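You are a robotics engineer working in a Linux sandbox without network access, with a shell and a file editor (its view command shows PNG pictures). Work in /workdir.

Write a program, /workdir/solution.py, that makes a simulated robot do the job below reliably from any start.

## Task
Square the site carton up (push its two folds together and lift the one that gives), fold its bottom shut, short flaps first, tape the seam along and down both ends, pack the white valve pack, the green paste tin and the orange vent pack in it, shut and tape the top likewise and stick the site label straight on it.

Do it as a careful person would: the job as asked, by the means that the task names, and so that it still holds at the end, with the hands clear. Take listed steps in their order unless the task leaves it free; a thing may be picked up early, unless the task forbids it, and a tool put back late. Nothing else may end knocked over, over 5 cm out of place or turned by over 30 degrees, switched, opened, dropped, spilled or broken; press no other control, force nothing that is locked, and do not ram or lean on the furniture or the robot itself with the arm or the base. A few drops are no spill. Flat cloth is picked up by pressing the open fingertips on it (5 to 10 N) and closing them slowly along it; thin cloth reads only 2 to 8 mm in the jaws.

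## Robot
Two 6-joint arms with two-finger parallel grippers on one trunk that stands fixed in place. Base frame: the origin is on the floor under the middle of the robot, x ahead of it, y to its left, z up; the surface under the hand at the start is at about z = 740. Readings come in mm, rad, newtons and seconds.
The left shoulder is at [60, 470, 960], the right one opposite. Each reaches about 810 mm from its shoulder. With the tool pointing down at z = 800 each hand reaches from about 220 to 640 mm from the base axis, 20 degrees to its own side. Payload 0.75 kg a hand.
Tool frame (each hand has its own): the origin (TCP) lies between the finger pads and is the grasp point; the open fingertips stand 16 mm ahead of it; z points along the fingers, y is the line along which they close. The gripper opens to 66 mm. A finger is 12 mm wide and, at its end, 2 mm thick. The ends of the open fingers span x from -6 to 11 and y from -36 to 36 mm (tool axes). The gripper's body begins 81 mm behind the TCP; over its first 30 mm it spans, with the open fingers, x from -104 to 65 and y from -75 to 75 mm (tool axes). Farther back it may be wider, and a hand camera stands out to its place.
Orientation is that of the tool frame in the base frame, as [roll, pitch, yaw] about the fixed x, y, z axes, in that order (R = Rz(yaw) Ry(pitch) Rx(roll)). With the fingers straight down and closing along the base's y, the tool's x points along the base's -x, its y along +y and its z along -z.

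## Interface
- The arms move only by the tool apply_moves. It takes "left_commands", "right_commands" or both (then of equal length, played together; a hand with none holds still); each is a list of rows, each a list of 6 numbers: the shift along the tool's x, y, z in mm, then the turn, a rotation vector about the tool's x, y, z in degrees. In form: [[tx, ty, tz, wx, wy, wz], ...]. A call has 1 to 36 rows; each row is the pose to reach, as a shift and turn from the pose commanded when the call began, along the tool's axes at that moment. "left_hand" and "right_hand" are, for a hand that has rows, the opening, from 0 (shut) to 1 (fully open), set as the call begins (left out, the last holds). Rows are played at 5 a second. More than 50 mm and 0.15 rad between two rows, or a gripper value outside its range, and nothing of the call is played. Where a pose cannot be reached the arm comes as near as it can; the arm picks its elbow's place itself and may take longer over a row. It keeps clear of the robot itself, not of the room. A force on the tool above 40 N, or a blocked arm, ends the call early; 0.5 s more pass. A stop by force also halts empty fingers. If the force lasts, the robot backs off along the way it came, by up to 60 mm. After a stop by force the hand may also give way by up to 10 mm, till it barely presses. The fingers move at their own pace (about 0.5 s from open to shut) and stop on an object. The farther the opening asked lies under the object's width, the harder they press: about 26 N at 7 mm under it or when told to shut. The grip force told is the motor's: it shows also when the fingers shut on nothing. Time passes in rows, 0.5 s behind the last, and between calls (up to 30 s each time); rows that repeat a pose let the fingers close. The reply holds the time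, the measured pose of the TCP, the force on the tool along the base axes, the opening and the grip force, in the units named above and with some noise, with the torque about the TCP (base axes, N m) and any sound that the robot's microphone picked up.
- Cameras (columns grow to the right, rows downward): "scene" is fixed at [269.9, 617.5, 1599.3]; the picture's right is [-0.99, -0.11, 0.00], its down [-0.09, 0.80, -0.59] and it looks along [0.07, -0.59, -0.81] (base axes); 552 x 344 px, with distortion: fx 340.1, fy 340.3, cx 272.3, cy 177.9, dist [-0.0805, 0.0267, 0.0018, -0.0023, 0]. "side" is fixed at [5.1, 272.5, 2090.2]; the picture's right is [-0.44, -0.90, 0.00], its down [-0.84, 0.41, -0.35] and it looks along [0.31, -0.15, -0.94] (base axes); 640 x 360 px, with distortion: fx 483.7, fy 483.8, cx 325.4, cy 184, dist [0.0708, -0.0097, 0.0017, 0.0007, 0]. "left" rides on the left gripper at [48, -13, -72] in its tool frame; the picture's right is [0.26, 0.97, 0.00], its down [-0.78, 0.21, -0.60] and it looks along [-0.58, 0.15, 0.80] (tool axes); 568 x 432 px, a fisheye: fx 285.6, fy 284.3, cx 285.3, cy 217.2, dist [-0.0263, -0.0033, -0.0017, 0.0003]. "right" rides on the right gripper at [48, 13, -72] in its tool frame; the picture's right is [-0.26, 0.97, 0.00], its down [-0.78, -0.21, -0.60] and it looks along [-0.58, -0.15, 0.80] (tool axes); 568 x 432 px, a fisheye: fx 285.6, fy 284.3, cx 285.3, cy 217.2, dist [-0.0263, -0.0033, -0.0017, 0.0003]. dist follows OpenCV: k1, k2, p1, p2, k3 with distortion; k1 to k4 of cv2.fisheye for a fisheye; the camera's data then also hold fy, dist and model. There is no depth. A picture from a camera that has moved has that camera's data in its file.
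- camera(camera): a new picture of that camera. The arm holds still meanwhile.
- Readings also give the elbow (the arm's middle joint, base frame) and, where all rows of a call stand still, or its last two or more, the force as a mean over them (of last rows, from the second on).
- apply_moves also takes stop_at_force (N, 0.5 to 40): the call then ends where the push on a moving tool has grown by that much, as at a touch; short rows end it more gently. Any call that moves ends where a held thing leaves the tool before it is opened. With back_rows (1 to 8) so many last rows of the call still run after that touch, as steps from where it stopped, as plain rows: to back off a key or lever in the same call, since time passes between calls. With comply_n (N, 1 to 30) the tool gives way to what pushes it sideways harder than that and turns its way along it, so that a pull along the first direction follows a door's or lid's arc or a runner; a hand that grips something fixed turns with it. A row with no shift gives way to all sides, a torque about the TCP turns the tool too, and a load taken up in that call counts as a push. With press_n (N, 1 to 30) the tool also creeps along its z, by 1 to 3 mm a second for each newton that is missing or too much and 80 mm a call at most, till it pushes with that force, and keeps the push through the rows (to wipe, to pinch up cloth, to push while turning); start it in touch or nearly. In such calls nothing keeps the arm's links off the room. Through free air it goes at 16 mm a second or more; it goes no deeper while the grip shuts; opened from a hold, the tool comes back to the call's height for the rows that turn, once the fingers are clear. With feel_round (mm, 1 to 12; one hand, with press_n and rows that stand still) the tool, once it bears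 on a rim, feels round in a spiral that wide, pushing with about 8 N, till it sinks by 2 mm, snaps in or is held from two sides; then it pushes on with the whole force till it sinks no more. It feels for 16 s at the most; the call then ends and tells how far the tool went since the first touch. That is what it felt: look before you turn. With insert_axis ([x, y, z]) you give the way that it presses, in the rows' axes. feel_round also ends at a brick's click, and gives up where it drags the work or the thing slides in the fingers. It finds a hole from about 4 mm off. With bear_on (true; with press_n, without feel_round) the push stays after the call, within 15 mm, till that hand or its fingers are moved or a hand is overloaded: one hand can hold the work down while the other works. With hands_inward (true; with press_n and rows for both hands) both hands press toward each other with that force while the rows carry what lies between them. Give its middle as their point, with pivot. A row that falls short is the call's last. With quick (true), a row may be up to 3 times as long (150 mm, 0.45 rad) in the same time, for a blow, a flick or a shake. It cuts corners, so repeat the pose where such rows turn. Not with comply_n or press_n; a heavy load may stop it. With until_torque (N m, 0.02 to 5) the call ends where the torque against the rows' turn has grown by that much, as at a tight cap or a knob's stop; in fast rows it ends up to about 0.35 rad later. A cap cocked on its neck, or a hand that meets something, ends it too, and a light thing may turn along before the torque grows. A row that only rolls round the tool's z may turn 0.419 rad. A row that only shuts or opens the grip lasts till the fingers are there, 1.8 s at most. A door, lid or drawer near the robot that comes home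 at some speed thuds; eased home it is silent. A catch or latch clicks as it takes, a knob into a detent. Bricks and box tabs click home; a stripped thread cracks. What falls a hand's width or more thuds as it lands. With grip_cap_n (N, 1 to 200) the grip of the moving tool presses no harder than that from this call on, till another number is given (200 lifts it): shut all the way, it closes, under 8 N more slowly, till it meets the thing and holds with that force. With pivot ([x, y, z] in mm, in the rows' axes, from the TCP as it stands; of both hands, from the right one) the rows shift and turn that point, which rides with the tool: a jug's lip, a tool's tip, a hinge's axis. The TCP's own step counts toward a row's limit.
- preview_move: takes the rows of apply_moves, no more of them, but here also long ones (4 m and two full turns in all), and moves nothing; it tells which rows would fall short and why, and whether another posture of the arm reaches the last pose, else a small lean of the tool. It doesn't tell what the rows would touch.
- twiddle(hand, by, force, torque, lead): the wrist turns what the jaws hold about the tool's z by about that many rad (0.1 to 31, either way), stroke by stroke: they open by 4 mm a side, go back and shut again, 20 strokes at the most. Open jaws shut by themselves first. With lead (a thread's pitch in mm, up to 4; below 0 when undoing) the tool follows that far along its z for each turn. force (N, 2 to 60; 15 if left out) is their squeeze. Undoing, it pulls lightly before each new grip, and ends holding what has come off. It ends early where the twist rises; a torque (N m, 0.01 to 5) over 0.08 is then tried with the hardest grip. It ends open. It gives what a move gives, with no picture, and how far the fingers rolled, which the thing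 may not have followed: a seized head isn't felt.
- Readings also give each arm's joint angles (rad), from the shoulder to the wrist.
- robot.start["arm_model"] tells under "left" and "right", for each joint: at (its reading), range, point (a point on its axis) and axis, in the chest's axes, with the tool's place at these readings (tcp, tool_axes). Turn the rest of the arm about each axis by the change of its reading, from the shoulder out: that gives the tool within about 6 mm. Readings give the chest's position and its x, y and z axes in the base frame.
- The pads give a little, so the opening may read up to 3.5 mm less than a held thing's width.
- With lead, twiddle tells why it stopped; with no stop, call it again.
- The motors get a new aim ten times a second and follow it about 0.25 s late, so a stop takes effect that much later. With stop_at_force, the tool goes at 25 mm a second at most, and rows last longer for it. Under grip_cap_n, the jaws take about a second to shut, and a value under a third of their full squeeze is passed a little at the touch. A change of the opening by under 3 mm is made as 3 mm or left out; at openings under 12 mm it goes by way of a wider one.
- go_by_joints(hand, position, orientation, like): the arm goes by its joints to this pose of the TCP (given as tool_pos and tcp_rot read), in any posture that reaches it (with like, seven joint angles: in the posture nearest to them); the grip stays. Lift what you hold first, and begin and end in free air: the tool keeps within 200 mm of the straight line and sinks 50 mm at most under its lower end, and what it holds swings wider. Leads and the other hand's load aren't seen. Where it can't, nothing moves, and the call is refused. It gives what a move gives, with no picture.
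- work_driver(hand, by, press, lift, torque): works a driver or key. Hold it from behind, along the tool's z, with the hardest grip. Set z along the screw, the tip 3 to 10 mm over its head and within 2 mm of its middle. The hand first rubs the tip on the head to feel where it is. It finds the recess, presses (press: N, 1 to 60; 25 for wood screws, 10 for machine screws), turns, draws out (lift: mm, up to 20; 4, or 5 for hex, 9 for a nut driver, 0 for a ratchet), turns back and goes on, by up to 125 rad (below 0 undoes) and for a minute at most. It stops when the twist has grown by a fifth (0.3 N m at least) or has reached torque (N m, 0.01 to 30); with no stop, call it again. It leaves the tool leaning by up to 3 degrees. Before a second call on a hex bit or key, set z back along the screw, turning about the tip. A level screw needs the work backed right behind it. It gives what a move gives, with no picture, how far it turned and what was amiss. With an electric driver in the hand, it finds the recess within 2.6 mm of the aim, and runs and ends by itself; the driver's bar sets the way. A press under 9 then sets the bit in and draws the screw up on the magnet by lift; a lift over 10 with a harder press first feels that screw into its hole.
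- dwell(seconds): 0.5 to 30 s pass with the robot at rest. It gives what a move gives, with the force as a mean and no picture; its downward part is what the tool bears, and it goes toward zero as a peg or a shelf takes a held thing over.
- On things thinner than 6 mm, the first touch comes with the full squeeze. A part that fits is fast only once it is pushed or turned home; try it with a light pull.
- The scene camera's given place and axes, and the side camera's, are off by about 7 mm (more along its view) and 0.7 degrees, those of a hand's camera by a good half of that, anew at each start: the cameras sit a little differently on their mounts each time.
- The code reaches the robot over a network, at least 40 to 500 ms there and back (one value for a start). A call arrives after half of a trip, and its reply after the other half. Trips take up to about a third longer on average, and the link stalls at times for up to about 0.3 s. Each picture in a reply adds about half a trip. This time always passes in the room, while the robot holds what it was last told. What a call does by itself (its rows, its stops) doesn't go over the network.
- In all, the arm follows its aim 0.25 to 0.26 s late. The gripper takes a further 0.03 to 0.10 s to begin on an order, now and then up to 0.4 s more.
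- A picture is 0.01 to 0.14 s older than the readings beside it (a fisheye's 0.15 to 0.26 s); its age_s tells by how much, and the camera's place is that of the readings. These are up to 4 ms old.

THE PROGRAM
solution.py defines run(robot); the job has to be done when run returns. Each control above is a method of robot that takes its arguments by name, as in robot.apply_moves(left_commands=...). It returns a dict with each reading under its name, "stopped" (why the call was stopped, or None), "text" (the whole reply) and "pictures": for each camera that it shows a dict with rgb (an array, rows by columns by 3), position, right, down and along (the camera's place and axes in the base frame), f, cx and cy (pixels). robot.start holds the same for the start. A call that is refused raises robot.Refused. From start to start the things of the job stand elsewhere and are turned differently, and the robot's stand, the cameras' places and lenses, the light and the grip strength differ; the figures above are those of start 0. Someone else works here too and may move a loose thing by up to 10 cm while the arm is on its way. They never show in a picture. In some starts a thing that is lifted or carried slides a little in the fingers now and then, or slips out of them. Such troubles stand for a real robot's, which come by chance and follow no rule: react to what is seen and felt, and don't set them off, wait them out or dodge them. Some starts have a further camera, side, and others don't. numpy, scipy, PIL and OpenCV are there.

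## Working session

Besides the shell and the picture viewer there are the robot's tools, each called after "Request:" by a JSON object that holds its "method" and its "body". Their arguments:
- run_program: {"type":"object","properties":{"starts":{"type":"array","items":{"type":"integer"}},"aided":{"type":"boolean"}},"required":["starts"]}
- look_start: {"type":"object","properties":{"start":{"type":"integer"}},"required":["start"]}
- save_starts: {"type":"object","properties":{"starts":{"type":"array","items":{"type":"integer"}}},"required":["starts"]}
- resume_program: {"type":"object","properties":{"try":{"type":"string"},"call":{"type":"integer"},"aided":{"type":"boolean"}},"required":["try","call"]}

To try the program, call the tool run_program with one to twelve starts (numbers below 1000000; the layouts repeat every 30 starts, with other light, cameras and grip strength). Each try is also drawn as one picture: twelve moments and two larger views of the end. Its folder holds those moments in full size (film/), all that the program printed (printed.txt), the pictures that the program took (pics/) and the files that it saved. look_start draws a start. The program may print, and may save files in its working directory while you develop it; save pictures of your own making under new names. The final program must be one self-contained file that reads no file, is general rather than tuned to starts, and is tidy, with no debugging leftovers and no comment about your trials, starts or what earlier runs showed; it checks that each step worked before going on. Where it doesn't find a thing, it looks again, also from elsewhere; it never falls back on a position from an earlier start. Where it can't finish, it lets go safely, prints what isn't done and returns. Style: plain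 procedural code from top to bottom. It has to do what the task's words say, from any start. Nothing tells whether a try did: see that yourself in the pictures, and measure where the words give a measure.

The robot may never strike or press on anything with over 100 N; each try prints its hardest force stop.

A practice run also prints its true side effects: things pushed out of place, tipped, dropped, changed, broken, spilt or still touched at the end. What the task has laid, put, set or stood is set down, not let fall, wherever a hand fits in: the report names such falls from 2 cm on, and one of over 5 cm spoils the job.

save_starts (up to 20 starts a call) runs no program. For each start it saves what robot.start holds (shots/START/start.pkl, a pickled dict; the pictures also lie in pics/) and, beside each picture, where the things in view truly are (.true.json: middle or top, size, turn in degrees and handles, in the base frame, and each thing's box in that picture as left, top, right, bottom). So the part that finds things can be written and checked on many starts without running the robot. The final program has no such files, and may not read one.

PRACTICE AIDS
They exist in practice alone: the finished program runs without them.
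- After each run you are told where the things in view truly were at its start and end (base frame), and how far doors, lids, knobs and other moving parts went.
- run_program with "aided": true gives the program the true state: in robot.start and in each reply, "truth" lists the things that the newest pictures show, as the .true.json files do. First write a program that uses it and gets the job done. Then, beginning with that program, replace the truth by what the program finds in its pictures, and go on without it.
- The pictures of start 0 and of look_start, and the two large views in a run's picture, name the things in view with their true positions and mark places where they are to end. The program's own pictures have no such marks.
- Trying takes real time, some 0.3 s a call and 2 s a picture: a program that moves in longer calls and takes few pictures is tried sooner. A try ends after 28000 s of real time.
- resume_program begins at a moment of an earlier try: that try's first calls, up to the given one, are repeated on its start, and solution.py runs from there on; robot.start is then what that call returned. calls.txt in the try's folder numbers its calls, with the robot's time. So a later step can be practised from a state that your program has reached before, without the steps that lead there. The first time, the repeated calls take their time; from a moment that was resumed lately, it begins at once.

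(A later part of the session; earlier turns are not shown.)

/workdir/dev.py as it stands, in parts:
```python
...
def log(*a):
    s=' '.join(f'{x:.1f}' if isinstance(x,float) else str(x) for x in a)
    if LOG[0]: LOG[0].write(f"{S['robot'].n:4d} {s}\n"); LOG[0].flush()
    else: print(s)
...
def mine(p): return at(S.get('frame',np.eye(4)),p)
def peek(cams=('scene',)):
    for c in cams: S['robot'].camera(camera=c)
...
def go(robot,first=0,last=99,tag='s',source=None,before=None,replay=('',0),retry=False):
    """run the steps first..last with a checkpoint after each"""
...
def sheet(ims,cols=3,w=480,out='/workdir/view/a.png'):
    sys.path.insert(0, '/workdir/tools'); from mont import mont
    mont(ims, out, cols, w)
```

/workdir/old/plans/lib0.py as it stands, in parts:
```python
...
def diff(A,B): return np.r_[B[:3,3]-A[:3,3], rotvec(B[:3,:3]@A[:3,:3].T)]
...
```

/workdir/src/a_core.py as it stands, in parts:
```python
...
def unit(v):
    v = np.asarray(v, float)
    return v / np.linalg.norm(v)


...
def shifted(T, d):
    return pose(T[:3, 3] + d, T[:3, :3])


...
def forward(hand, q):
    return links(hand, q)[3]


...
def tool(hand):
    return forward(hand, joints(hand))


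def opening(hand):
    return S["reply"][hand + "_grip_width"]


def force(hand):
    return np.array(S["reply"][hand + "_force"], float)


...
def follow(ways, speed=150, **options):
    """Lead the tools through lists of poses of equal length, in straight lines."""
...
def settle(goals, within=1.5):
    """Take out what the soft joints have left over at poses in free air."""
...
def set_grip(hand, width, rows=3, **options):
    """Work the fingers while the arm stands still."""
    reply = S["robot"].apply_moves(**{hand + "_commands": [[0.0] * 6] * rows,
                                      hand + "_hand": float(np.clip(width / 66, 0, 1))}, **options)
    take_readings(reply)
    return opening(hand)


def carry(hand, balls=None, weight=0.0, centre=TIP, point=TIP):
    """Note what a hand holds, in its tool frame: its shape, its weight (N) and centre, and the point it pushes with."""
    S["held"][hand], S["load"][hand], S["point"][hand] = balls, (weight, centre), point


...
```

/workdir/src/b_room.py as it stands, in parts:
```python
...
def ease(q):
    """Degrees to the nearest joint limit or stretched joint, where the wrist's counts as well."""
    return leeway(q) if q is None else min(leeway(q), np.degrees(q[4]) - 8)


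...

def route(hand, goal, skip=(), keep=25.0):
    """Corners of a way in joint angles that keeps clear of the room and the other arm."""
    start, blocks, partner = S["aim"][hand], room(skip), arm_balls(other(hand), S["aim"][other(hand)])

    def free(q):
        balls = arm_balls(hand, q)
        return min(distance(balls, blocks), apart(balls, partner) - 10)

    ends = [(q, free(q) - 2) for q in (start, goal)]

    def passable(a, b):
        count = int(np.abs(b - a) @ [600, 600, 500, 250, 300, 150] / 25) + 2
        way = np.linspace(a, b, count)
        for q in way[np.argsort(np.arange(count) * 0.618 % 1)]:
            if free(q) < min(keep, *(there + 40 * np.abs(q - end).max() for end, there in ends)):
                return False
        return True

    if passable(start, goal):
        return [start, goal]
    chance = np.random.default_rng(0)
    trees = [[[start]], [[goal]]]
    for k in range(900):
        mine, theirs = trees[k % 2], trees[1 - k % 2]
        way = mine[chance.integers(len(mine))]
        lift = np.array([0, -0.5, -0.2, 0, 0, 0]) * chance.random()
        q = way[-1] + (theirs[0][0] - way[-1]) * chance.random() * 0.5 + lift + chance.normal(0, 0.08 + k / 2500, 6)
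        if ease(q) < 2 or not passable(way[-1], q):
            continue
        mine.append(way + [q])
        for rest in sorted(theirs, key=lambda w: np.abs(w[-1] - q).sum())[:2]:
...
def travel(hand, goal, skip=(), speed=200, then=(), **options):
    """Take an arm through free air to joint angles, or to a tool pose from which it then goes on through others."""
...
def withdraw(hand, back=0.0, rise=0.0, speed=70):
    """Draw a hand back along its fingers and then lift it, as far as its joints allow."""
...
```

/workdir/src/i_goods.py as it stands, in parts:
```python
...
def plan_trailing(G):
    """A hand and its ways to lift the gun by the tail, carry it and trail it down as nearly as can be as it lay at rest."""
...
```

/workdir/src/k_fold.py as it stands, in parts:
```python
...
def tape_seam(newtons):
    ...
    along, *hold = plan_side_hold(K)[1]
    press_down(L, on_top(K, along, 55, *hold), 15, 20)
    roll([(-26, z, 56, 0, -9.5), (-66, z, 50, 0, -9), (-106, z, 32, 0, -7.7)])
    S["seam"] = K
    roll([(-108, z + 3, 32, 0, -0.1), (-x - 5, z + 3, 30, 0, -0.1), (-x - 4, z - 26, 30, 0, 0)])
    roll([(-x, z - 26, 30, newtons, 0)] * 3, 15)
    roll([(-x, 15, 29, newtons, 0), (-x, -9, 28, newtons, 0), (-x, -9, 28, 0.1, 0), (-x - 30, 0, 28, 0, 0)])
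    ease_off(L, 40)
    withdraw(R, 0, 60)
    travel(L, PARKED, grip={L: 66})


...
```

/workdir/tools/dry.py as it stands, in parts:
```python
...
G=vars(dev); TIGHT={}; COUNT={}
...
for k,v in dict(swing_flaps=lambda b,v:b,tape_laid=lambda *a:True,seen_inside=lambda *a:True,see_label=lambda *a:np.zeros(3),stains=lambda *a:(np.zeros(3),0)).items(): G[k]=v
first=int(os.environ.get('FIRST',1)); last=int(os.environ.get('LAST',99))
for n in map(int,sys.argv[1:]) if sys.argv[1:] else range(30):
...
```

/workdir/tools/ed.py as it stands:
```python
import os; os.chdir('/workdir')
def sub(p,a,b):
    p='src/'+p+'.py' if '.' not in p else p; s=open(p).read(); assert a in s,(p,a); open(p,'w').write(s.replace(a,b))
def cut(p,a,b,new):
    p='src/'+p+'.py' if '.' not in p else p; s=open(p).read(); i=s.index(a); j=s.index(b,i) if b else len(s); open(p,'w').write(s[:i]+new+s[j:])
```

View /workdir/runs/082_start13/film.png

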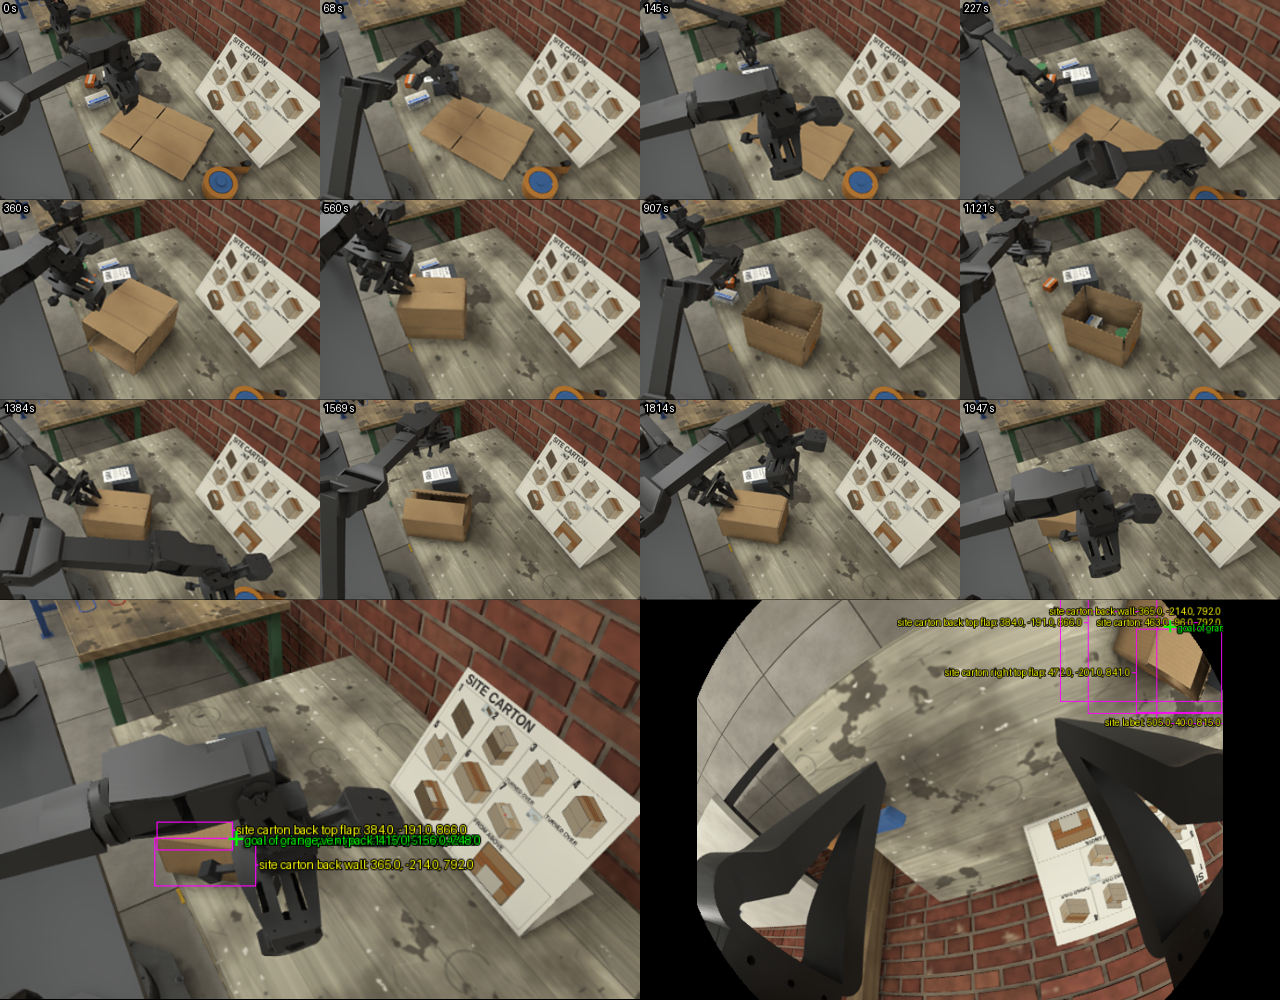

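```bash
cd /workdir; awk '$1>=700 && $1<=730' runs/082_start13/trace.txt; python3 - <<'E'
import sys; sys.path.insert(0,'/workdir')
from dev import *
ims=[]
for n in range(687,770):
    k,r=pickle.load(open(f'runs/082_start13/replies/{n}.pkl','rb'))
    if k=='camera':
        t=[t for t in r.get('truth') or [] if t['name']=='blue tape gun']
        print(n,list(r['pictures']),*[(x['centre'],x['yaw'],x['tilt'],x['handles']) for x in t])
        if t or n==710: ims.append(list(r['pictures'].values())[0]['rgb'][:,:,::-1].copy())
sheet(ims[:9],3,420)
E
```

```text
700 camera first_sight:18 right 
701 apply_ travel:152  R7 [ 521. -490.  972.] F[ 1. -1.  4.] w65.6 
702 dwell first_sight:18  
703 camera first_sight:18 right 
704 apply_ travel:152  R11 [ 683. -605.  840.] F[-17.   1.   0.] w53.6 
705 apply_ trail_gun:217  R10 [ 684. -605.  769.] F[-15.   1.   4.] w53.6 
706 apply_ trail_gun:219  R8 [ 685. -606.  769.] F[9. 1. 3.] w22.2 
707 apply_ trail_gun:222  R32 [ 613. -464. 1050.] F[ 4.  0. -9.] w21.9 
708 apply_ trail_gun:223  R27 [ 546. -702. 1060.] F[-13.   8. -11.] w21.9 
709 apply_ trail_gun:224  R34 [ 504. -728.  901.] F[-0. -1. -2.] w54.4 
710 camera attempt:84 scene 
711 dwell let_go:35  
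712 apply_ let_go:47  L3 [ 357.  528. 1101.] F[-1. -0. -2.] w65.8 
713 apply_ let_go:47  R3 [ 504. -726.  901.] F[-1. -0.  0.] w66.0 
714 apply_ withdraw:165  R16 [ 477. -724. 1029.] F[ 2. -1. -4.] w66.0 
715 apply_ travel:152  L1 [ 361.  529. 1098.] F[-2. -0.  1.] w65.8 
716 apply_ travel:152  R9 [ 348. -538. 1100.] F[ 7. -2.  3.] w66.0 
717 apply_ travel:152  R7 [ 460. -407. 1110.] F[-5. -2. -3.] w66.0 
718 dwell first_sight:18  
719 camera first_sight:18 right 
720 apply_ travel:152  R9 [ 461. -572. 1106.] F[-7.  3. -5.] w66.0 
721 dwell first_sight:18  
722 camera first_sight:18 right 
723 apply_ travel:152  R11 [ 292. -346. 1062.] F[4. 3. 4.] w66.0 
724 dwell first_sight:18  
725 camera first_sight:18 right 
726 apply_ travel:152  R11 [ 331. -504. 1050.] F[-5.  1. -4.] w66.0 
727 dwell first_sight:18  
728 camera first_sight:18 right 
729 apply_ travel:152  R14 [ 342. -517. 1060.] F[-3. -1. -3.] w66.0 
730 dwell first_sight:18  
687 ['scene']
697 ['right'] ([643.0, -486.0, 767.0], 117.0, 176, [[670.0, -577.0, 761.0]])
700 ['right'] ([640.0, -488.0, 767.0], 117.0, 175, [[667.0, -579.0, 761.0]])
703 ['right'] ([640.0, -489.0, 767.0], 117.0, 175, [[666.0, -580.0, 761.0]])
710 ['scene'] ([532.0, -835.0, 818.0], -72.0, 90, [[509.0, -763.0, 876.0]])
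719 ['right']
722 ['right'] ([531.0, -833.0, 817.0], -72.0, 90, [[508.0, -760.0, 873.0]])
725 ['right']
728 ['right']
731 ['right']
734 ['right'] ([531.0, -833.0, 817.0], -72.0, 90, [[508.0, -760.0, 873.0]])
737 ['left'] ([531.0, -833.0, 817.0], -72.0, 90, [[508.0, -760.0, 873.0]])
740 ['left']
744 ['right']
747 ['right']
750 ['left']
753 ['left']
756 ['right']
759 ['right']
762 ['left']
765 ['left']
766 ['scene']
```

View /workdir/view/a.png

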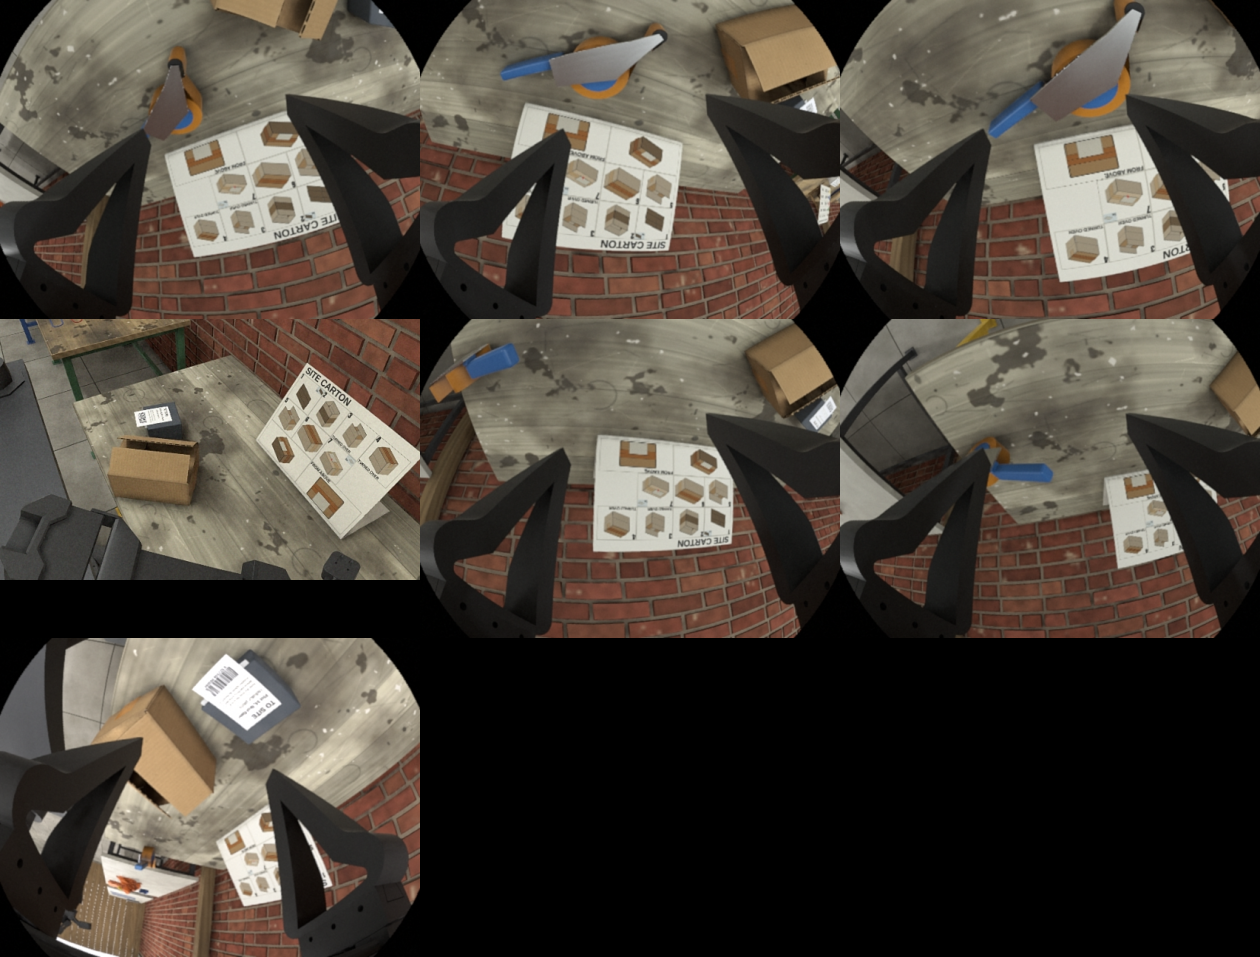

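```bash
cd /workdir; cat > solution.py <<'E'
import numpy as np
def run(robot):
    def rep(tag):
        for cam in ('right','scene'):
            r=robot.camera(camera=cam)
            t=[t for t in r['truth'] if t['name']=='blue tape gun']
            if t: break
        if not t: print(tag,'not seen'); return
        t=t[0]; c=np.array(t['centre']); p=np.array(r['right_tool_pos']); d=c-p
        print(tag,'w',r['right_grip_width'],'ff',r['right_finger_force'],'tcp',p,np.degrees(r['right_tcp_rot']).round(),'centre-tcp',d.round(),'len %.0f'%np.linalg.norm(d),'tilt',t['tilt'],'yaw',t['yaw'])
    rep('start')
    robot.dwell(seconds=5); rep('after 5 s')
    for cap in (8,6,5,4):
        robot.apply_moves(right_commands=[[0]*6]*10,right_hand=0,grip_cap_n=cap); rep(f'cap {cap}')
E
```

```text
(no output)
```

Request:
{"method": "resume_program", "body": {"try": "082_start13", "call": 707, "aided": true}}

```text
start 13: the program crashed; ended at 1469 s after 1 calls; force stops 0; side effects: none; picture: runs/083_start13/film.png
truly, at the start (base frame, mm): site carton middle [500.0, -203.0, 742.0], turned -62.0 degrees; white valve pack middle [391.0, -10.0, 759.0], turned -180.0 degrees; site carton inside top [460.0, -224.0, 818.0], turned -62.0 degrees; green paste tin middle [395.0, 219.0, 758.0], turned 18.0 degrees; orange vent pack middle [404.0, 119.0, 756.0], turned -120.0 degrees; site label middle [505.0, 40.0, 815.0], turned -104.0 degrees; site carton front bottom flap middle [421.0, -244.0, 742.0], turned to 0.0 degrees (shut 90.0, open 0.0); site carton left bottom flap middle [408.0, -212.0, 748.0], turned to 0.0 degrees (shut 90.0, open 0.0); site carton back bottom flap middle [491.0, -377.0, 751.0], turned to 0.0 degrees (shut 90.0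, open 0.0); label feeder middle [530.0, 34.0, 777.0], turned -104.0 degrees; site carton left wall middle [483.0, -172.0, 748.0], turned to 2.0 degrees (shut 90.0, open 0.0); site carton back wall middle [570.0, -335.0, 751.0], turned to 178.0 degrees (shut 90.0, open 0.0); site carton left top flap middle [558.0, -132.0, 748.0], turned to 0.0 degrees (shut 90.0, open 0.0); site carton front top flap middle [578.0, -161.0, 742.0], turned to 0.0 degrees (shut 90.0, open 0.0); site carton back top flap middle [648.0, -294.0, 751.0], turned to 0.0 degrees (shut 90.0, open 0.0); blue tape gun middle [573.0, -595.0, 769.0], turned 33.0 degrees
truly, at the end (base frame, mm): site carton middle [471.0, -92.0, 792.0], turned -38.0 degrees; site label middle [505.0, 40.0, 815.0], turned -104.0 degrees; blue tape gun middle [743.0, -417.0, 789.0], turned 95.0 degrees; site carton right top flap middle [481.0, -197.0, 841.0], turned to 87.8 degrees (shut 90.0, open 0.0); site carton right wall middle [510.0, -221.0, 792.0], turned to 90.8 degrees (shut 90.0, open 0.0); site carton back top flap middle [393.0, -188.0, 866.0], turned to 52.5 degrees (shut 90.0, open 0.0); site carton front top flap middle [452.0, -116.0, 866.0], turned to 52.5 degrees (shut 90.0, open 0.0); carton leaflet middle [886.0, -376.0, 873.0], turned -90.0 degrees; site carton right bottom flap middle [481.0, -197.0, 745.0], turned to 89.7 degrees (shut 90.0, open 0.0); site carton back wall middle [374.0, -212.0, 792.0], turned to 89.2 degrees (shut 90.0, open 0.0); site carton left top flap middle [364.0, -107.0, 841.0], turned to 87.8 degrees (shut 90.0, open 0.0)
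truly, parts that move: site carton front bottom flap turns from 90 (shut) to 0 (open) degrees: 0 at the start, 0 to 0 on the way, 0 at the end; site carton left bottom flap turns from 90 (shut) to 0 (open) degrees: 0 at the start, 0 to 0 on the way, 0 at the end; site carton back bottom flap turns from 90 (shut) to 0 (open) degrees: 0 at the start, 0 to 0 on the way, 0 at the end; site carton left wall turns from 90 (shut) to 0 (open) degrees: 2 at the start, 2 to 90.8 on the way, 90.8 at the end; site carton back wall turns from 90 (shut) to 0 (open) degrees: 178 at the start, 89.2 to 178 on the way, 89.2 at the end; site carton left top flap turns from 90 (shut) to 0 (open) degrees: 0 at the start, 0 to 89.7 on the way, 87.8 at the end; site carton front top flap turns from 90 (shut) to 0 (open) degrees: 0 at the start, 0 to 90 on the way, 52.5 at the end; site carton back top flap turns from 90 (shut) to 0 (open) degrees: 0 at the start, 0 to 90 on the way, 52.5 at the end
Traceback (most recent call last):
  File "solution.py", line 11, in run
    rep('start')
    ~~~^^^^^^^^^
  File "solution.py", line 9, in rep
    t=t[0]; c=np.array(t['centre']); p=np.array(r['right_tool_pos']); d=c-p
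                                                ~^^^^^^^^^^^^^^^^^^
KeyError: 'right_tool_pos'
```

```bash
cd /workdir; cat runs/083_start13/printed.txt
```

```text
Traceback (most recent call last):
  File "solution.py", line 11, in run
    rep('start')
    ~~~^^^^^^^^^
  File "solution.py", line 9, in rep
    t=t[0]; c=np.array(t['centre']); p=np.array(r['right_tool_pos']); d=c-p
                                                ~^^^^^^^^^^^^^^^^^^
KeyError: 'right_tool_pos'
```

```bash
cd /workdir; sed -i "s/        t=t\[0\]; c=/        r=robot.dwell(seconds=0.5); t=t[0]; c=/" solution.py; ls runs/083_start13 runs/083_start13/pics; cat runs/083_start13/calls.txt | tail -5; tail -3 runs/082_start13/calls.txt; head -3 runs/082_start13/calls.txt; grep -n "^70[4-9]" runs/082_start13/calls.txt
```

```text
runs/083_start13:
calls.txt
film
film.png
pics
printed.txt
solution.py

runs/083_start13/pics:
768_right.json
768_right.png
704 1453.8 s apply_moves
705 1456.2 s apply_moves
706 1461.5 s apply_moves
707 1468.5 s apply_moves
708 1468.7 s camera
978 1944.7 s apply_moves
979 1947.2 s apply_moves
980 1947.4 s camera
1 3.6 s apply_moves
2 8.5 s apply_moves
3 9.6 s dwell
704:704 1452.8 s apply_moves
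705:705 1455.5 s apply_moves
706:706 1459.9 s apply_moves
707:707 1467.0 s apply_moves
708:708 1473.0 s apply_moves
709:709 1478.9 s apply_moves
```

View /workdir/runs/083_start13/film.png

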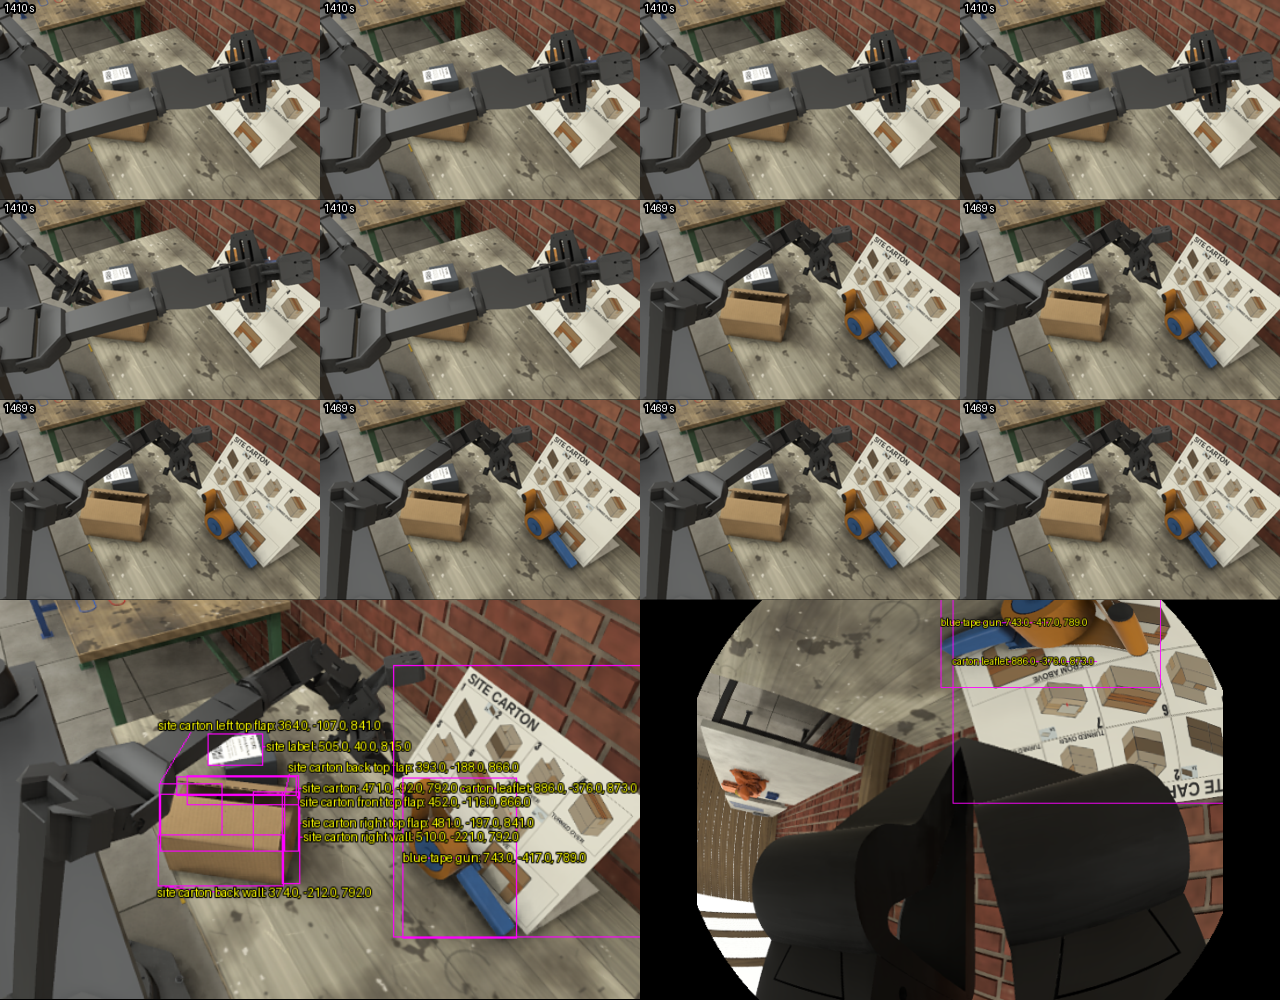

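```bash
cd /workdir; cat >> dev.py <<'E'
def gun_report(tag,hand='right'):
    for cam in (hand,'scene'):
        peek((cam,)); t=S['robot'].truth['blue tape gun']
        if t['call']==S['robot'].n: break
    else: log(tag,'not seen',opening(hand)); return
    T=tool(hand); c=mine(t['centre']); d=c-T[:3,3]; side=unit(np.cross(T[:3,1],Z))
    log(tag,'w',opening(hand),'tcp',T[:3,3].round(),'len %.0f'%np.linalg.norm(d),'swing %.0f'%np.degrees(np.arctan2(d@side,-d[2])),'hand %.0f'%np.degrees(np.arctan2(T[:3,2]@side,-T[2,2])),'aside %.0f'%(d@T[:3,1]),'tilt',t['tilt'],'F',force(hand).round())
E
cat > solution.py <<'E'
import sys; sys.path.insert(0,'/workdir')
import dev
from dev import *
def trail():
    hand, up, across, down, place = plan_trailing(S["at"]["tape gun"])
    travel(hand, shifted(up[0], 70 * Z), then=up + down, grip={hand: 54})
    follow({hand: up[:1]}, 50)
    settle({hand: up[0]})
    set_grip(hand, 0, 8, grip_cap_n=10); gun_report('gripped')
    carry(hand, np.zeros((0, 4)), 4.0)
    for T in up[1:]:
        follow({hand: [T]}, 60); gun_report('up')
    for cap in (8,6,5,4):
        set_grip(hand,0,10,grip_cap_n=cap); gun_report(f'cap {cap}')
    raise KeyError('end')
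dev.trail_gun=trail
def run(robot): go(robot,11,14,retry=True,tag='t',source='s13_11',replay=('077_start13',686))
E
```

```text
(no output)
```

Request:
{"method": "resume_program", "body": {"try": "077_start13", "call": 686, "aided": true}}

```text
start 13: the program ran to its end; ended at 1921 s after 262 calls; force stops 0; side effects: none; picture: runs/084_start13/film.png
truly, at the start (base frame, mm): site carton middle [500.0, -203.0, 742.0], turned -62.0 degrees; white valve pack middle [391.0, -10.0, 759.0], turned -180.0 degrees; site carton inside top [460.0, -224.0, 818.0], turned -62.0 degrees; green paste tin middle [395.0, 219.0, 758.0], turned 18.0 degrees; orange vent pack middle [404.0, 119.0, 756.0], turned -120.0 degrees; site label middle [505.0, 40.0, 815.0], turned -104.0 degrees; site carton front bottom flap middle [421.0, -244.0, 742.0], turned to 0.0 degrees (shut 90.0, open 0.0); site carton left bottom flap middle [408.0, -212.0, 748.0], turned to 0.0 degrees (shut 90.0, open 0.0); site carton back bottom flap middle [491.0, -377.0, 751.0], turned to 0.0 degrees (shut 90.0, open 0.0); label feeder middle [530.0, 34.0, 777.0], turned -104.0 degrees; site carton left wall middle [483.0, -172.0, 748.0], turned to 2.0 degrees (shut 90.0, open 0.0); site carton back wall middle [570.0, -335.0, 751.0], turned to 178.0 degrees (shut 90.0, open 0.0); site carton left top flap middle [558.0, -132.0, 748.0], turned to 0.0 degrees (shut 90.0, open 0.0); site carton front top flap middle [578.0, -161.0, 742.0], turned to 0.0 degrees (shut 90.0, open 0.0); site carton back top flap middle [648.0, -294.0, 751.0], turned to 0.0 degrees (shut 90.0, open 0.0); blue tape gun middle [573.0, -595.0, 769.0], turned 33.0 degrees
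truly, at the end (base frame, mm): site carton middle [460.0, -95.0, 792.0], turned -39.0 degrees; site label middle [430.0, -126.0, 845.0], turned -129.0 degrees; blue tape gun middle [582.0, -603.0, 769.0], turned 37.0 degrees; site carton back top flap middle [386.0, -183.0, 843.0], turned to 90.1 degrees (shut 90.0, open 0.0); site carton right top flap middle [468.0, -200.0, 839.0], turned to 90.0 degrees (shut 90.0, open 0.0); site carton back wall middle [362.0, -213.0, 792.0], turned to 89.3 degrees (shut 90.0, open 0.0)
truly, parts that move: site carton front bottom flap turns from 90 (shut) to 0 (open) degrees: 0 at the start, 0 to 90 on the way, 90 at the end; site carton left bottom flap turns from 90 (shut) to 0 (open) degrees: 0 at the start, 0 to 89.7 on the way, 89.7 at the end; site carton back bottom flap turns from 90 (shut) to 0 (open) degrees: 0 at the start, 0 to 90 on the way, 90 at the end; site carton left wall turns from 90 (shut) to 0 (open) degrees: 2 at the start, 2 to 90.8 on the way, 90.7 at the end; site carton back wall turns from 90 (shut) to 0 (open) degrees: 178 at the start, 89.2 to 178 on the way, 89.3 at the end; site carton left top flap turns from 90 (shut) to 0 (open) degrees: 0 at the start, 0 to 90 on the way, 90 at the end; site carton front top flap turns from 90 (shut) to 0 (open) degrees: 0 at the start, 0 to 90.3 on the way, 90.3 at the end; site carton back top flap turns from 90 (shut) to 0 (open) degrees: 0 at the start, 0 to 90.3 on the way, 90.1 at the end
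```

```bash
cd /workdir; tail -n +8 runs/084_start13/log.txt | cut -c1-200; grep -h -A3 "held thing left.*\(tape_seam\|lay_gun\|take_gun\|roll\)" runs/0{7,8}*/log.txt | grep "AT\|stopped:" | cut -c1-150 | sort -u
```

```text
 696 held gun True off grip [-1.  -0.1 -0.4 -0.1 -5.3 -0.2] roller err [ 0.9 -3.   3.5]
 708 shut_end share 0.73 K [ 426. -150.  792.] -37 err [ 0.3 -0.9  0.9] [-0.  -0.1 -0. ] upper [88. 53. 83. 52.] true [88. 53. 88. 52.] shear -0/1
 730 place_carton share 0.96 K [ 410. -151.  792.] -40 err [ 0.5 -0.9  0.2] [-0.1  0.1  0.3] upper [88. 53. 83. 53.] true [88. 52. 88. 52.] shear -0/1
 741 fold_back_flap share 0.91 K [ 409. -149.  792.] -39 err [ 0.8 -0.7  0.1] [ 0.   0.1 -0.2] upper [85. 63. 87. 53.] true [88. 62. 88. 52.] shear -0/1
 758 fold_front_flap share 0.87 K [ 410. -149.  792.] -39 err [-0.1 -0.7  0.2] [-0.1  0.1  0.1] upper [90. 83. 90. 88.] true [89. 82. 90. 87.] shear -0/1
 769 fold_front_flap share 0.87 K [ 410. -149.  792.] -39 err [ 0.7 -0.4 -0.1] [-0.1 -0.  -0.1] upper [90. 90. 90. 90.] true [90. 90. 90. 90.] shear -0/1
 772 take_gun tape gun True [ 597. -678.] 15 err [ 1.1 -1.6] 0.1
 775 take_gun tape gun True [ 597. -679.] 15 err [ 1.2 -0.4] 0.2
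 786 held gun True off grip [ -0.   -0.    0.3   0.2 -10.9  -0. ] roller err [-1.3 -1.1  1. ]
 797   [ ['heard: snap, rip'] tape_seam/roll ]
 825   [ ['heard: snap, rip'] tape_seam/roll ]
 832   [ ['heard: snap'] lay_gun/travel ]
 836 held gun True off grip [ -4.5   0.    0.2   0.  -12.8   0.1] roller err [ 2.3 -3.8  8.2]
 848 Tape: 227 mm along the seam, and down the ends 50 mm and 50 mm
 848 CHECKPOINT t13_12 084_start13 848
 848 == 12 stick the label on t=1740
 854 place_carton share 0.81 K [ 410. -149.  792.] -39 err [ 0.3 -0.9 -0. ] [-0.   0.   0.1] upper [90. 90. 90. 90.] true [90. 90. 90. 90.] shear -0/1
 857 stick_label feeder True [502.  45.] -14 err [0.5 0.1] 0.3
 926 Label: 0.2 degrees askew
 926 CHECKPOINT t13_13 084_start13 926
 926 == 13 put the tape gun back t=1878
 929 take_gun tape gun True [ 599. -675.] 14 err [ 0.7 -1. ] -0.1
 932 take_gun tape gun True [ 599. -675.] 14 err [ 0.6 -0.9] -0.4
 942 held gun True off grip [-0.6 -0.1 -0.3 -0.2 -6.3 -0.2] roller err [ 1.6 -3.1  0. ]
 946 CHECKPOINT t13_14 084_start13 946
 946 == 14 clear the hands t=1912
 948 CHECKPOINT t13_15 084_start13 948
 948 END t=1921
 686    AT travel:152 < tape_seam:160 < tape_shut:221 < attempt:63
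 686    AT travel:152 < tape_seam:160 < tape_shut:223 < attempt:79
 686    AT travel:152 < tape_seam:162 < tape_shut:231 < attempt:79
 686   [stopped: stopped in row 13 (right hand): the held thing left the tool; the commanded pose is now th tape_seam/travel ]
 729    AT travel:152 < lay_gun:266 < tape_seam:186 < tape_shut:223 < attempt:79
 729   [stopped: stopped in row 24 (right hand): the held thing left the tool; the commanded pose is now th lay_gun/travel ]
 778    AT take_gun:197 < tape_seam:156 < tape_shut:223 < attempt:79
 778   [stopped: stopped in row 11 (right hand): the held thing left the tool; the commanded pose is now th tape_seam/take_gun ]
1018    AT travel:152 < lay_gun:231 < put_gun_back:8 < attempt:79
1018   [stopped: stopped in row 5 (right hand): the held thing left the tool; the commanded pose is now the lay_gun/travel ]
```

```bash
cd /workdir; head -9 runs/084_start13/log.txt | cut -c1-200; awk '$1>=684 && $1<=700' runs/084_start13/trace.txt; for d in $(grep -l "held thing left.*\(tape_seam\|lay_gun\|take_gun\|roll\)" runs/0{7,8}*/log.txt); do echo $d; done; grep -c "held thing left" runs/08[01]*/log.txt | grep -v ":0"
```

```text
 670 == 11 tape the top t=1380
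 673 take_gun tape gun True [ 595. -672.] 14 err [ -1.3 394.6] -55.5
 676 take_gun tape gun True [ 595. -673.] 14 err [ 0.1 -0.8] 0.3
 686   [stopped: stopped in row 13 (right hand): the held thing left the tool; the commanded pose is now th tape_seam/travel ]
 686   [ ['heard: thud'] tape_seam/travel ]
 686 Mishap: stopped in row 13 (right hand): the held thing left the tool; the commanded pose is now the measured one
 686    AT travel:152 < tape_seam:162 < tape_shut:231 < attempt:79
 696 held gun True off grip [-1.  -0.1 -0.4 -0.1 -5.3 -0.2] roller err [ 0.9 -3.   3.5]
 708 shut_end share 0.73 K [ 426. -150.  792.] -37 err [ 0.3 -0.9  0.9] [-0.  -0.1 -0. ] upper [88. 53. 83. 52.] true [88. 53. 88. 52.] shear -0/1
684 apply_ take_gun:270  R11 [ 538. -696.  824.] F[  1.  -2. -11.] w21.7 
685 apply_ travel:152  R29 [ 651. -515. 1204.] F[ 4. -1. -8.] w21.7 
686 apply_ travel:152  R20 [ 626. -344. 1084.] F[-3.  0. -1.] w0.0 heard: thud
687 camera attempt:84 scene 
688 dwell let_go:35  
689 apply_ let_go:47  L3 [ 359. -110.  862.] F[-0.  1.  9.] w59.1 
690 apply_ withdraw:165  L16 [316. -81. 954.] F[ 1. -2. -5.] w59.8 
691 apply_ withdraw:165  R5 [ 585. -265. 1048.] F[ 4.  1. -7.] w21.7 
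692 apply_ travel:152  R11 [ 541. -290. 1246.] F[ 3.  2. -7.] w21.7 
693 apply_ travel:152  R21 [ 628. -502. 1042.] F[ 0.  0. -1.] w21.7 
694 apply_ travel:152  R21 [ 537. -692.  828.] F[-1.  2. -2.] w21.7 
695 dwell see_held_gun:281  
696 camera see_held_gun:281 right 
697 apply_ set_down:78  R8 [ 545. -698.  776.] F[-6.  4.  3.] w21.7 
698 apply_ release:68  R3 [ 544. -698.  775.] F[-2.  2.  1.] w53.7 
699 apply_ set_down:82  R6 [ 538. -699.  818.] F[ 7. -5. -6.] w53.7 
700 apply_ set_down:83  R1 [ 538. -699.  819.] F[ 7. -6. -6.] w65.7 
runs/077_start13/log.txt
runs/078_start13/log.txt
runs/080_start15/log.txt
runs/081_start25/log.txt
runs/082_start13/log.txt
runs/084_start13/log.txt
runs/080_start15/log.txt:6
runs/080_start8/log.txt:4
runs/081_start22/log.txt:1
runs/081_start24/log.txt:1
runs/081_start25/log.txt:3
```

```bash
cd /workdir; python3 - <<'E'
import sys; sys.path.insert(0,'tools')
from ed import *
sub('b_room','''    def passable(a, b):
        count = int(np.abs(b - a) @ [600, 600, 500, 250, 300, 150] / 25) + 2
''','''    def passable(a, b):
        count = int(np.abs(b - a) @ LEVERS / 25) + 2
''')
sub('b_room','''def route(hand, goal''','''LEVERS = np.array([600, 600, 500, 250, 300, 150])  # mm by which the hand moves for each joint's turn by 1 rad


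def route(hand, goal''')
sub('b_room','''    trees = [[[start]], [[goal]]]
''','''    middles = start + np.outer(chance.uniform(0.2, 0.8, 500), goal - start)
    for middle, detour in zip(middles, np.linspace(30, 330, 500)):
        q = middle + detour * unit(chance.normal(0, 1, 6)) / LEVERS
        if ease(q) > 2 and free(q) > keep and passable(start, q) and passable(q, goal):
            return [start, q, goal]
    trees = [[[start]], [[goal]]]
''')
E
cat > /tmp/routes.py <<'E'
import sys; sys.argv=[sys.argv[0]]+sys.argv[1:]
src=open('/workdir/tools/dry.py').read()
src=src.replace("first=int(os.environ","""_r=G['route']
def r2(hand,goal,*a,**k):
    t=time.time(); w=_r(hand,goal,*a,**k)
    if S.get('in hand',(0,0))[1]=='tape gun' and hand==R:
        qs=np.vstack([np.linspace(a,b,10) for a,b in zip(w,w[1:])]); z=[at(forward(R,q)@inv(S['in hand'][2]),[15,-5,29])[2]-BENCH for q in qs]
        sys.stdout.write(f"[{len(w)-2} h{max(z):.0f} l{(np.abs(np.diff(w,axis=0))@LEVERS).sum():.0f} {time.time()-t:.1f}s] ")
    return w
G['route']=r2
first=int(os.environ""")
exec(src)
E
FIRST=5 LAST=5 python3 /tmp/routes.py 0 2 4 6 8 13 15 17 21 25 27| cut -c1-150; cp src/b_room.py /tmp/b_new.py; sed -i 's/np.linspace(30, 330, 500)/np.linspace(30, 330, 0)/' src/b_room.py; echo; FIRST=5 LAST=5 python3 /tmp/routes.py 0 2 4 6 8 13 15 17 21 25 27| cut -c1-150; cp /tmp/b_new.py src/b_room.py
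```

```text
[1 h283 l2366 0.8s] [2 h528 l4354 0.4s] 0 pics 5 5:142/3
[1 h271 l1673 0.1s] [3 h425 l3679 0.4s] 2 pics 5 5:142/2
[1 h271 l1810 0.1s] [2 h501 l4224 0.4s] 4 pics 5 5:140/2
[1 h271 l1852 0.1s] [2 h524 l4130 0.5s] 6 pics 5 5:142/2
[1 h271 l1918 0.9s] [2 h459 l3307 0.4s] 8 pics 5 5:143/3
[1 h271 l1619 0.1s] [3 h428 l3507 0.4s] 13 pics 5 5:138/1
[1 h271 l1781 0.5s] [2 h517 l4188 0.4s] 15 pics 5 5:140/2
[1 h271 l1765 0.1s] [2 h517 l4055 0.4s] 17 pics 5 5:139/2
[1 h271 l1592 0.1s] [3 h422 l3453 0.4s] 21 pics 5 5:141/2
[1 h271 l1759 0.1s] [2 h518 l4083 0.4s] 25 pics 5 5:141/2
[1 h271 l1799 0.5s] [3 h442 l3695 0.4s] 27 pics 5 5:142/2

[1 h548 l2352 0.1s] [3 h347 l4015 0.2s] 0 pics 5 5:142/1
[1 h271 l1673 0.0s] [2 h480 l3956 0.2s] 2 pics 5 5:138/1
[1 h399 l2296 0.1s] [2 h437 l4168 0.2s] 4 pics 5 5:138/1
[1 h424 l2322 0.1s] [2 h455 l4079 0.2s] 6 pics 5 5:141/1
[1 h497 l2334 0.1s] [3 h420 l3524 0.1s] 8 pics 5 5:142/1
[1 h271 l1619 0.0s] [2 h523 l3586 0.2s] 13 pics 5 5:141/1
[1 h415 l2260 0.1s] [2 h531 l4159 0.2s] 15 pics 5 5:138/1
[1 h416 l2262 0.1s] [2 h457 l4007 0.2s] 17 pics 5 5:138/1
[1 h271 l1592 0.0s] [2 h512 l3582 0.2s] 21 pics 5 5:139/1
[1 h413 l2258 0.1s] [2 h458 l4034 0.2s] 25 pics 5 5:141/1
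[1 h466 l2238 0.1s] [2 h531 l3832 0.2s] 27 pics 5 5:140/1
```

```bash
cd /workdir; sed -i 's/^    withdraw(R, 0, 60)$/    withdraw(R, 0, 115)/' src/k_fold.py; grep -n "withdraw(R, 0, 115)" src/k_fold.py; sed -i 's|        sys.stdout.write(f"\[{len|        os.environ.get("V") and print(np.degrees(w).round())\n&|' /tmp/routes.py; FIRST=5 LAST=5 python3 /tmp/routes.py 0 2 4 6 8 13 15 17 21 25 27| cut -c1-150; V=1 FIRST=5 LAST=5 python3 /tmp/routes.py 0; grep -n "^LOW\|^HIGH\|LOW, HIGH" src/a_core.py
```

```text
190:    withdraw(R, 0, 115)
[1 h283 l2366 0.8s] [2 h420 l3977 0.4s] 0 pics 5 5:143/2
[1 h271 l1673 0.1s] [2 h472 l3559 0.5s] 2 pics 5 5:141/2
[1 h271 l1810 0.1s] [3 h384 l3815 0.5s] 4 pics 5 5:142/2
[1 h271 l1852 0.1s] [3 h389 l3690 0.5s] 6 pics 5 5:143/2
[1 h271 l1918 0.8s] [1 h341 l3170 0.5s] 8 pics 5 5:145/3
[1 h271 l1619 0.1s] [2 h392 l3430 0.5s] 13 pics 5 5:136/2
[1 h271 l1781 0.5s] [3 h393 l3784 0.5s] 15 pics 5 5:142/2
[1 h271 l1765 0.1s] [3 h389 l3613 0.5s] 17 pics 5 5:140/2
[1 h271 l1592 0.1s] [2 h386 l3351 0.5s] 21 pics 5 5:140/2
[1 h271 l1759 0.1s] [3 h391 l3641 0.6s] 25 pics 5 5:142/2
[1 h271 l1799 0.5s] [2 h454 l3586 0.5s] 27 pics 5 5:141/2
[[-30.   7. 148. 120.  29.  30.]
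 [-15.  -8. 120.  81.  22. -42.]
 [ 13.  15.  73.  28.  64. -46.]]
[1 h283 l2366 0.8s] [[102.  29.  65. -69.  94.  24.]
 [ 84.   8.  68. -37.  86.  24.]
 [-12. -14. 119.  91.  44.  28.]
 [-30.   7. 148. 120.  29.  30.]]
[2 h420 l3977 0.4s] 0 pics 5 5:143/3
125:LOW = np.array([-3.054, -1.815, 0.035, -3.054, 0.0, -3.054])
126:HIGH = np.array([3.054, 1.2217, 3.1067, 3.054, 2.199, 3.054])
```

```bash
cd /workdir; python3 - <<'E'
import sys; sys.path.insert(0,'tools')
from ed import *
sub('k_fold','''    withdraw(R, 0, 115)
    travel(L, PARKED, grip={L: 66})
''','''    withdraw(R, 0, 60)
    travel(L, PARKED, grip={L: 66})
    withdraw(R, 0, 55)
''')
E
cat > solution.py <<'E'
import sys; sys.path.insert(0,'/workdir')
import dev
from dev import *
def trail():
    see('tape gun',(R,))
    hand, up, across, down, place = plan_trailing(S["at"]["tape gun"])
    travel(hand, shifted(up[0], 70 * Z), then=up + down, grip={hand: 54})
    follow({hand: up[:1]}, 50)
    settle({hand: up[0]})
    set_grip(hand, 0, 8, grip_cap_n=10); gun_report('gripped')
    carry(hand, np.zeros((0, 4)), 4.0)
    for T in up[1:]:
        follow({hand: [T]}, 60); gun_report('up')
    for cap in (8,6,5,4,3):
        set_grip(hand,0,10,grip_cap_n=cap); gun_report(f'cap {cap}')
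def run(robot):
    go(robot,0,0,tag='t'); trail()
E
```

```text
(no output)
```

Request:
{"method": "run_program", "body": {"starts": [2], "aided": true}}

```text
start 2: the program ran to its end; ended at 167 s after 76 calls; force stops 0; side effects: site gun is still touched; picture: runs/085_start2/film.png
truly, at the start (base frame, mm): site carton middle [440.0, -182.0, 742.0], turned -64.0 degrees; white valve pack middle [422.0, 49.0, 759.0], turned -157.0 degrees; site carton inside top [400.0, -202.0, 818.0], turned -64.0 degrees; green paste tin middle [297.0, 72.0, 758.0], turned 47.0 degrees; orange vent pack middle [311.0, 218.0, 756.0], turned 43.0 degrees; site label middle [556.0, 100.0, 815.0], turned -59.0 degrees; site carton left bottom flap middle [348.0, -188.0, 748.0], turned to 0.0 degrees (shut 90.0, open 0.0); site carton left wall middle [425.0, -150.0, 748.0], turned to 2.0 degrees (shut 90.0, open 0.0); site carton front bottom flap middle [361.0, -221.0, 742.0], turned to 0.0 degrees (shut 90.0, open 0.0); site carton left top flap middle [501.0, -113.0, 748.0], turned to 0.0 degrees (shut 90.0, open 0.0); site carton front top flap middle [520.0, -142.0, 742.0], turned to 0.0 degrees (shut 90.0, open 0.0); site carton back bottom flap middle [427.0, -356.0, 751.0], turned to 0.0 degrees (shut 90.0, open 0.0); site carton back wall middle [507.0, -316.0, 751.0], turned to 178.0 degrees (shut 90.0, open 0.0); label feeder middle [578.0, 113.0, 777.0], turned -59.0 degrees; site carton back top flap middle [586.0, -277.0, 751.0], turned to 0.0 degrees (shut 90.0, open 0.0); blue tape gun middle [469.0, -557.0, 769.0], turned 29.0 degrees
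truly, at the end (base frame, mm): site carton middle [440.0, -182.0, 742.0], turned -64.0 degrees; white valve pack middle [422.0, 49.0, 759.0], turned -157.0 degrees; site carton inside top [400.0, -202.0, 818.0], turned -64.0 degrees; green paste tin middle [297.0, 72.0, 758.0], turned 47.0 degrees; orange vent pack middle [311.0, 218.0, 756.0], turned 43.0 degrees; site label middle [556.0, 100.0, 815.0], turned -59.0 degrees; blue tape gun middle [502.0, -547.0, 903.0], turned -123.0 degrees; site carton right bottom flap middle [446.0, -385.0, 744.0], turned to -0.0 degrees (shut 90.0, open 0.0); site carton back bottom flap middle [427.0, -356.0, 751.0], turned to 0.0 degrees (shut 90.0, open 0.0); site carton back wall middle [507.0, -316.0, 751.0], turned to 178.0 degrees (shut 90.0, open 0.0); site carton back top flap middle [586.0, -277.0, 751.0], turned to 0.0 degrees (shut 90.0, open 0.0)
truly, parts that move: site carton left bottom flap turns from 90 (shut) to 0 (open) degrees: 0 at the start, 0 to 0 on the way, 0 at the end; site carton left wall turns from 90 (shut) to 0 (open) degrees: 2 at the start, 2 to 2 on the way, 2 at the end; site carton front bottom flap turns from 90 (shut) to 0 (open) degrees: 0 at the start, 0 to 0 on the way, 0 at the end; site carton left top flap turns from 90 (shut) to 0 (open) degrees: 0 at the start, 0 to 0 on the way, 0 at the end; site carton front top flap turns from 90 (shut) to 0 (open) degrees: 0 at the start, 0 to 0 on the way, 0 at the end; site carton back bottom flap turns from 90 (shut) to 0 (open) degrees: 0 at the start, 0 to 0 on the way, 0 at the end; site carton back wall turns from 90 (shut) to 0 (open) degrees: 178 at the start, 178 to 178 on the way, 178 at the end; site carton back top flap turns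 from 90 (shut) to 0 (open) degrees: 0 at the start, 0 to 0 on the way, 0 at the end
```

```bash
cd /workdir; tail -n +4 runs/085_start2/log.txt | cut -c1-200
```

```text
  52 gripped w 22.0 tcp [ 355. -636.  762.] len 130 swing 93 hand 0 aside 17 tilt 0 F [ 0. -2.  3.]
  54 up w 22.2 tcp [ 363. -634.  829.] len 133 swing 77 hand -0 aside 17 tilt 16 F [-0. -0. -8.]
  56 up w 22.9 tcp [ 374. -628.  891.] len 138 swing 63 hand -0 aside 18 tilt 28 F [ 2. -0. -8.]
  58 up w 23.1 tcp [ 393. -618.  945.] len 140 swing 50 hand 0 aside 18 tilt 42 F [ 0. -1. -7.]
  60 up w 22.9 tcp [ 419. -604.  985.] len 142 swing 37 hand -0 aside 17 tilt 55 F [-7.  3. -4.]
  62 up w 22.7 tcp [ 449. -589. 1012.] len 143 swing 27 hand 0 aside 18 tilt 66 F [-8.  3. -6.]
  64 up w 22.7 tcp [ 481. -573. 1022.] len 145 swing 21 hand -0 aside 17 tilt 72 F [-9.  2. -5.]
  66 up w 22.0 tcp [ 498. -562. 1052.] len 147 swing 0 hand -0 aside 16 tilt 96 F [-11.   2. -10.]
  68 cap 8 w 22.0 tcp [ 499. -562. 1052.] len 147 swing 0 hand -0 aside 16 tilt 96 F [-12.   2. -10.]
  70 cap 6 w 22.0 tcp [ 499. -562. 1052.] len 147 swing 0 hand -0 aside 16 tilt 96 F [-3. -0. -5.]
  72 cap 5 w 22.0 tcp [ 499. -562. 1052.] len 147 swing -0 hand -0 aside 15 tilt 96 F [-3.  1. -5.]
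  74 cap 4 w 22.7 tcp [ 499. -562. 1052.] len 150 swing 0 hand -0 aside 8 tilt 95 F [ 2. -1. -3.]
  76 cap 3 w 22.7 tcp [ 499. -562. 1052.] len 150 swing 0 hand -0 aside 8 tilt 95 F [ 2. -0. -2.]
```

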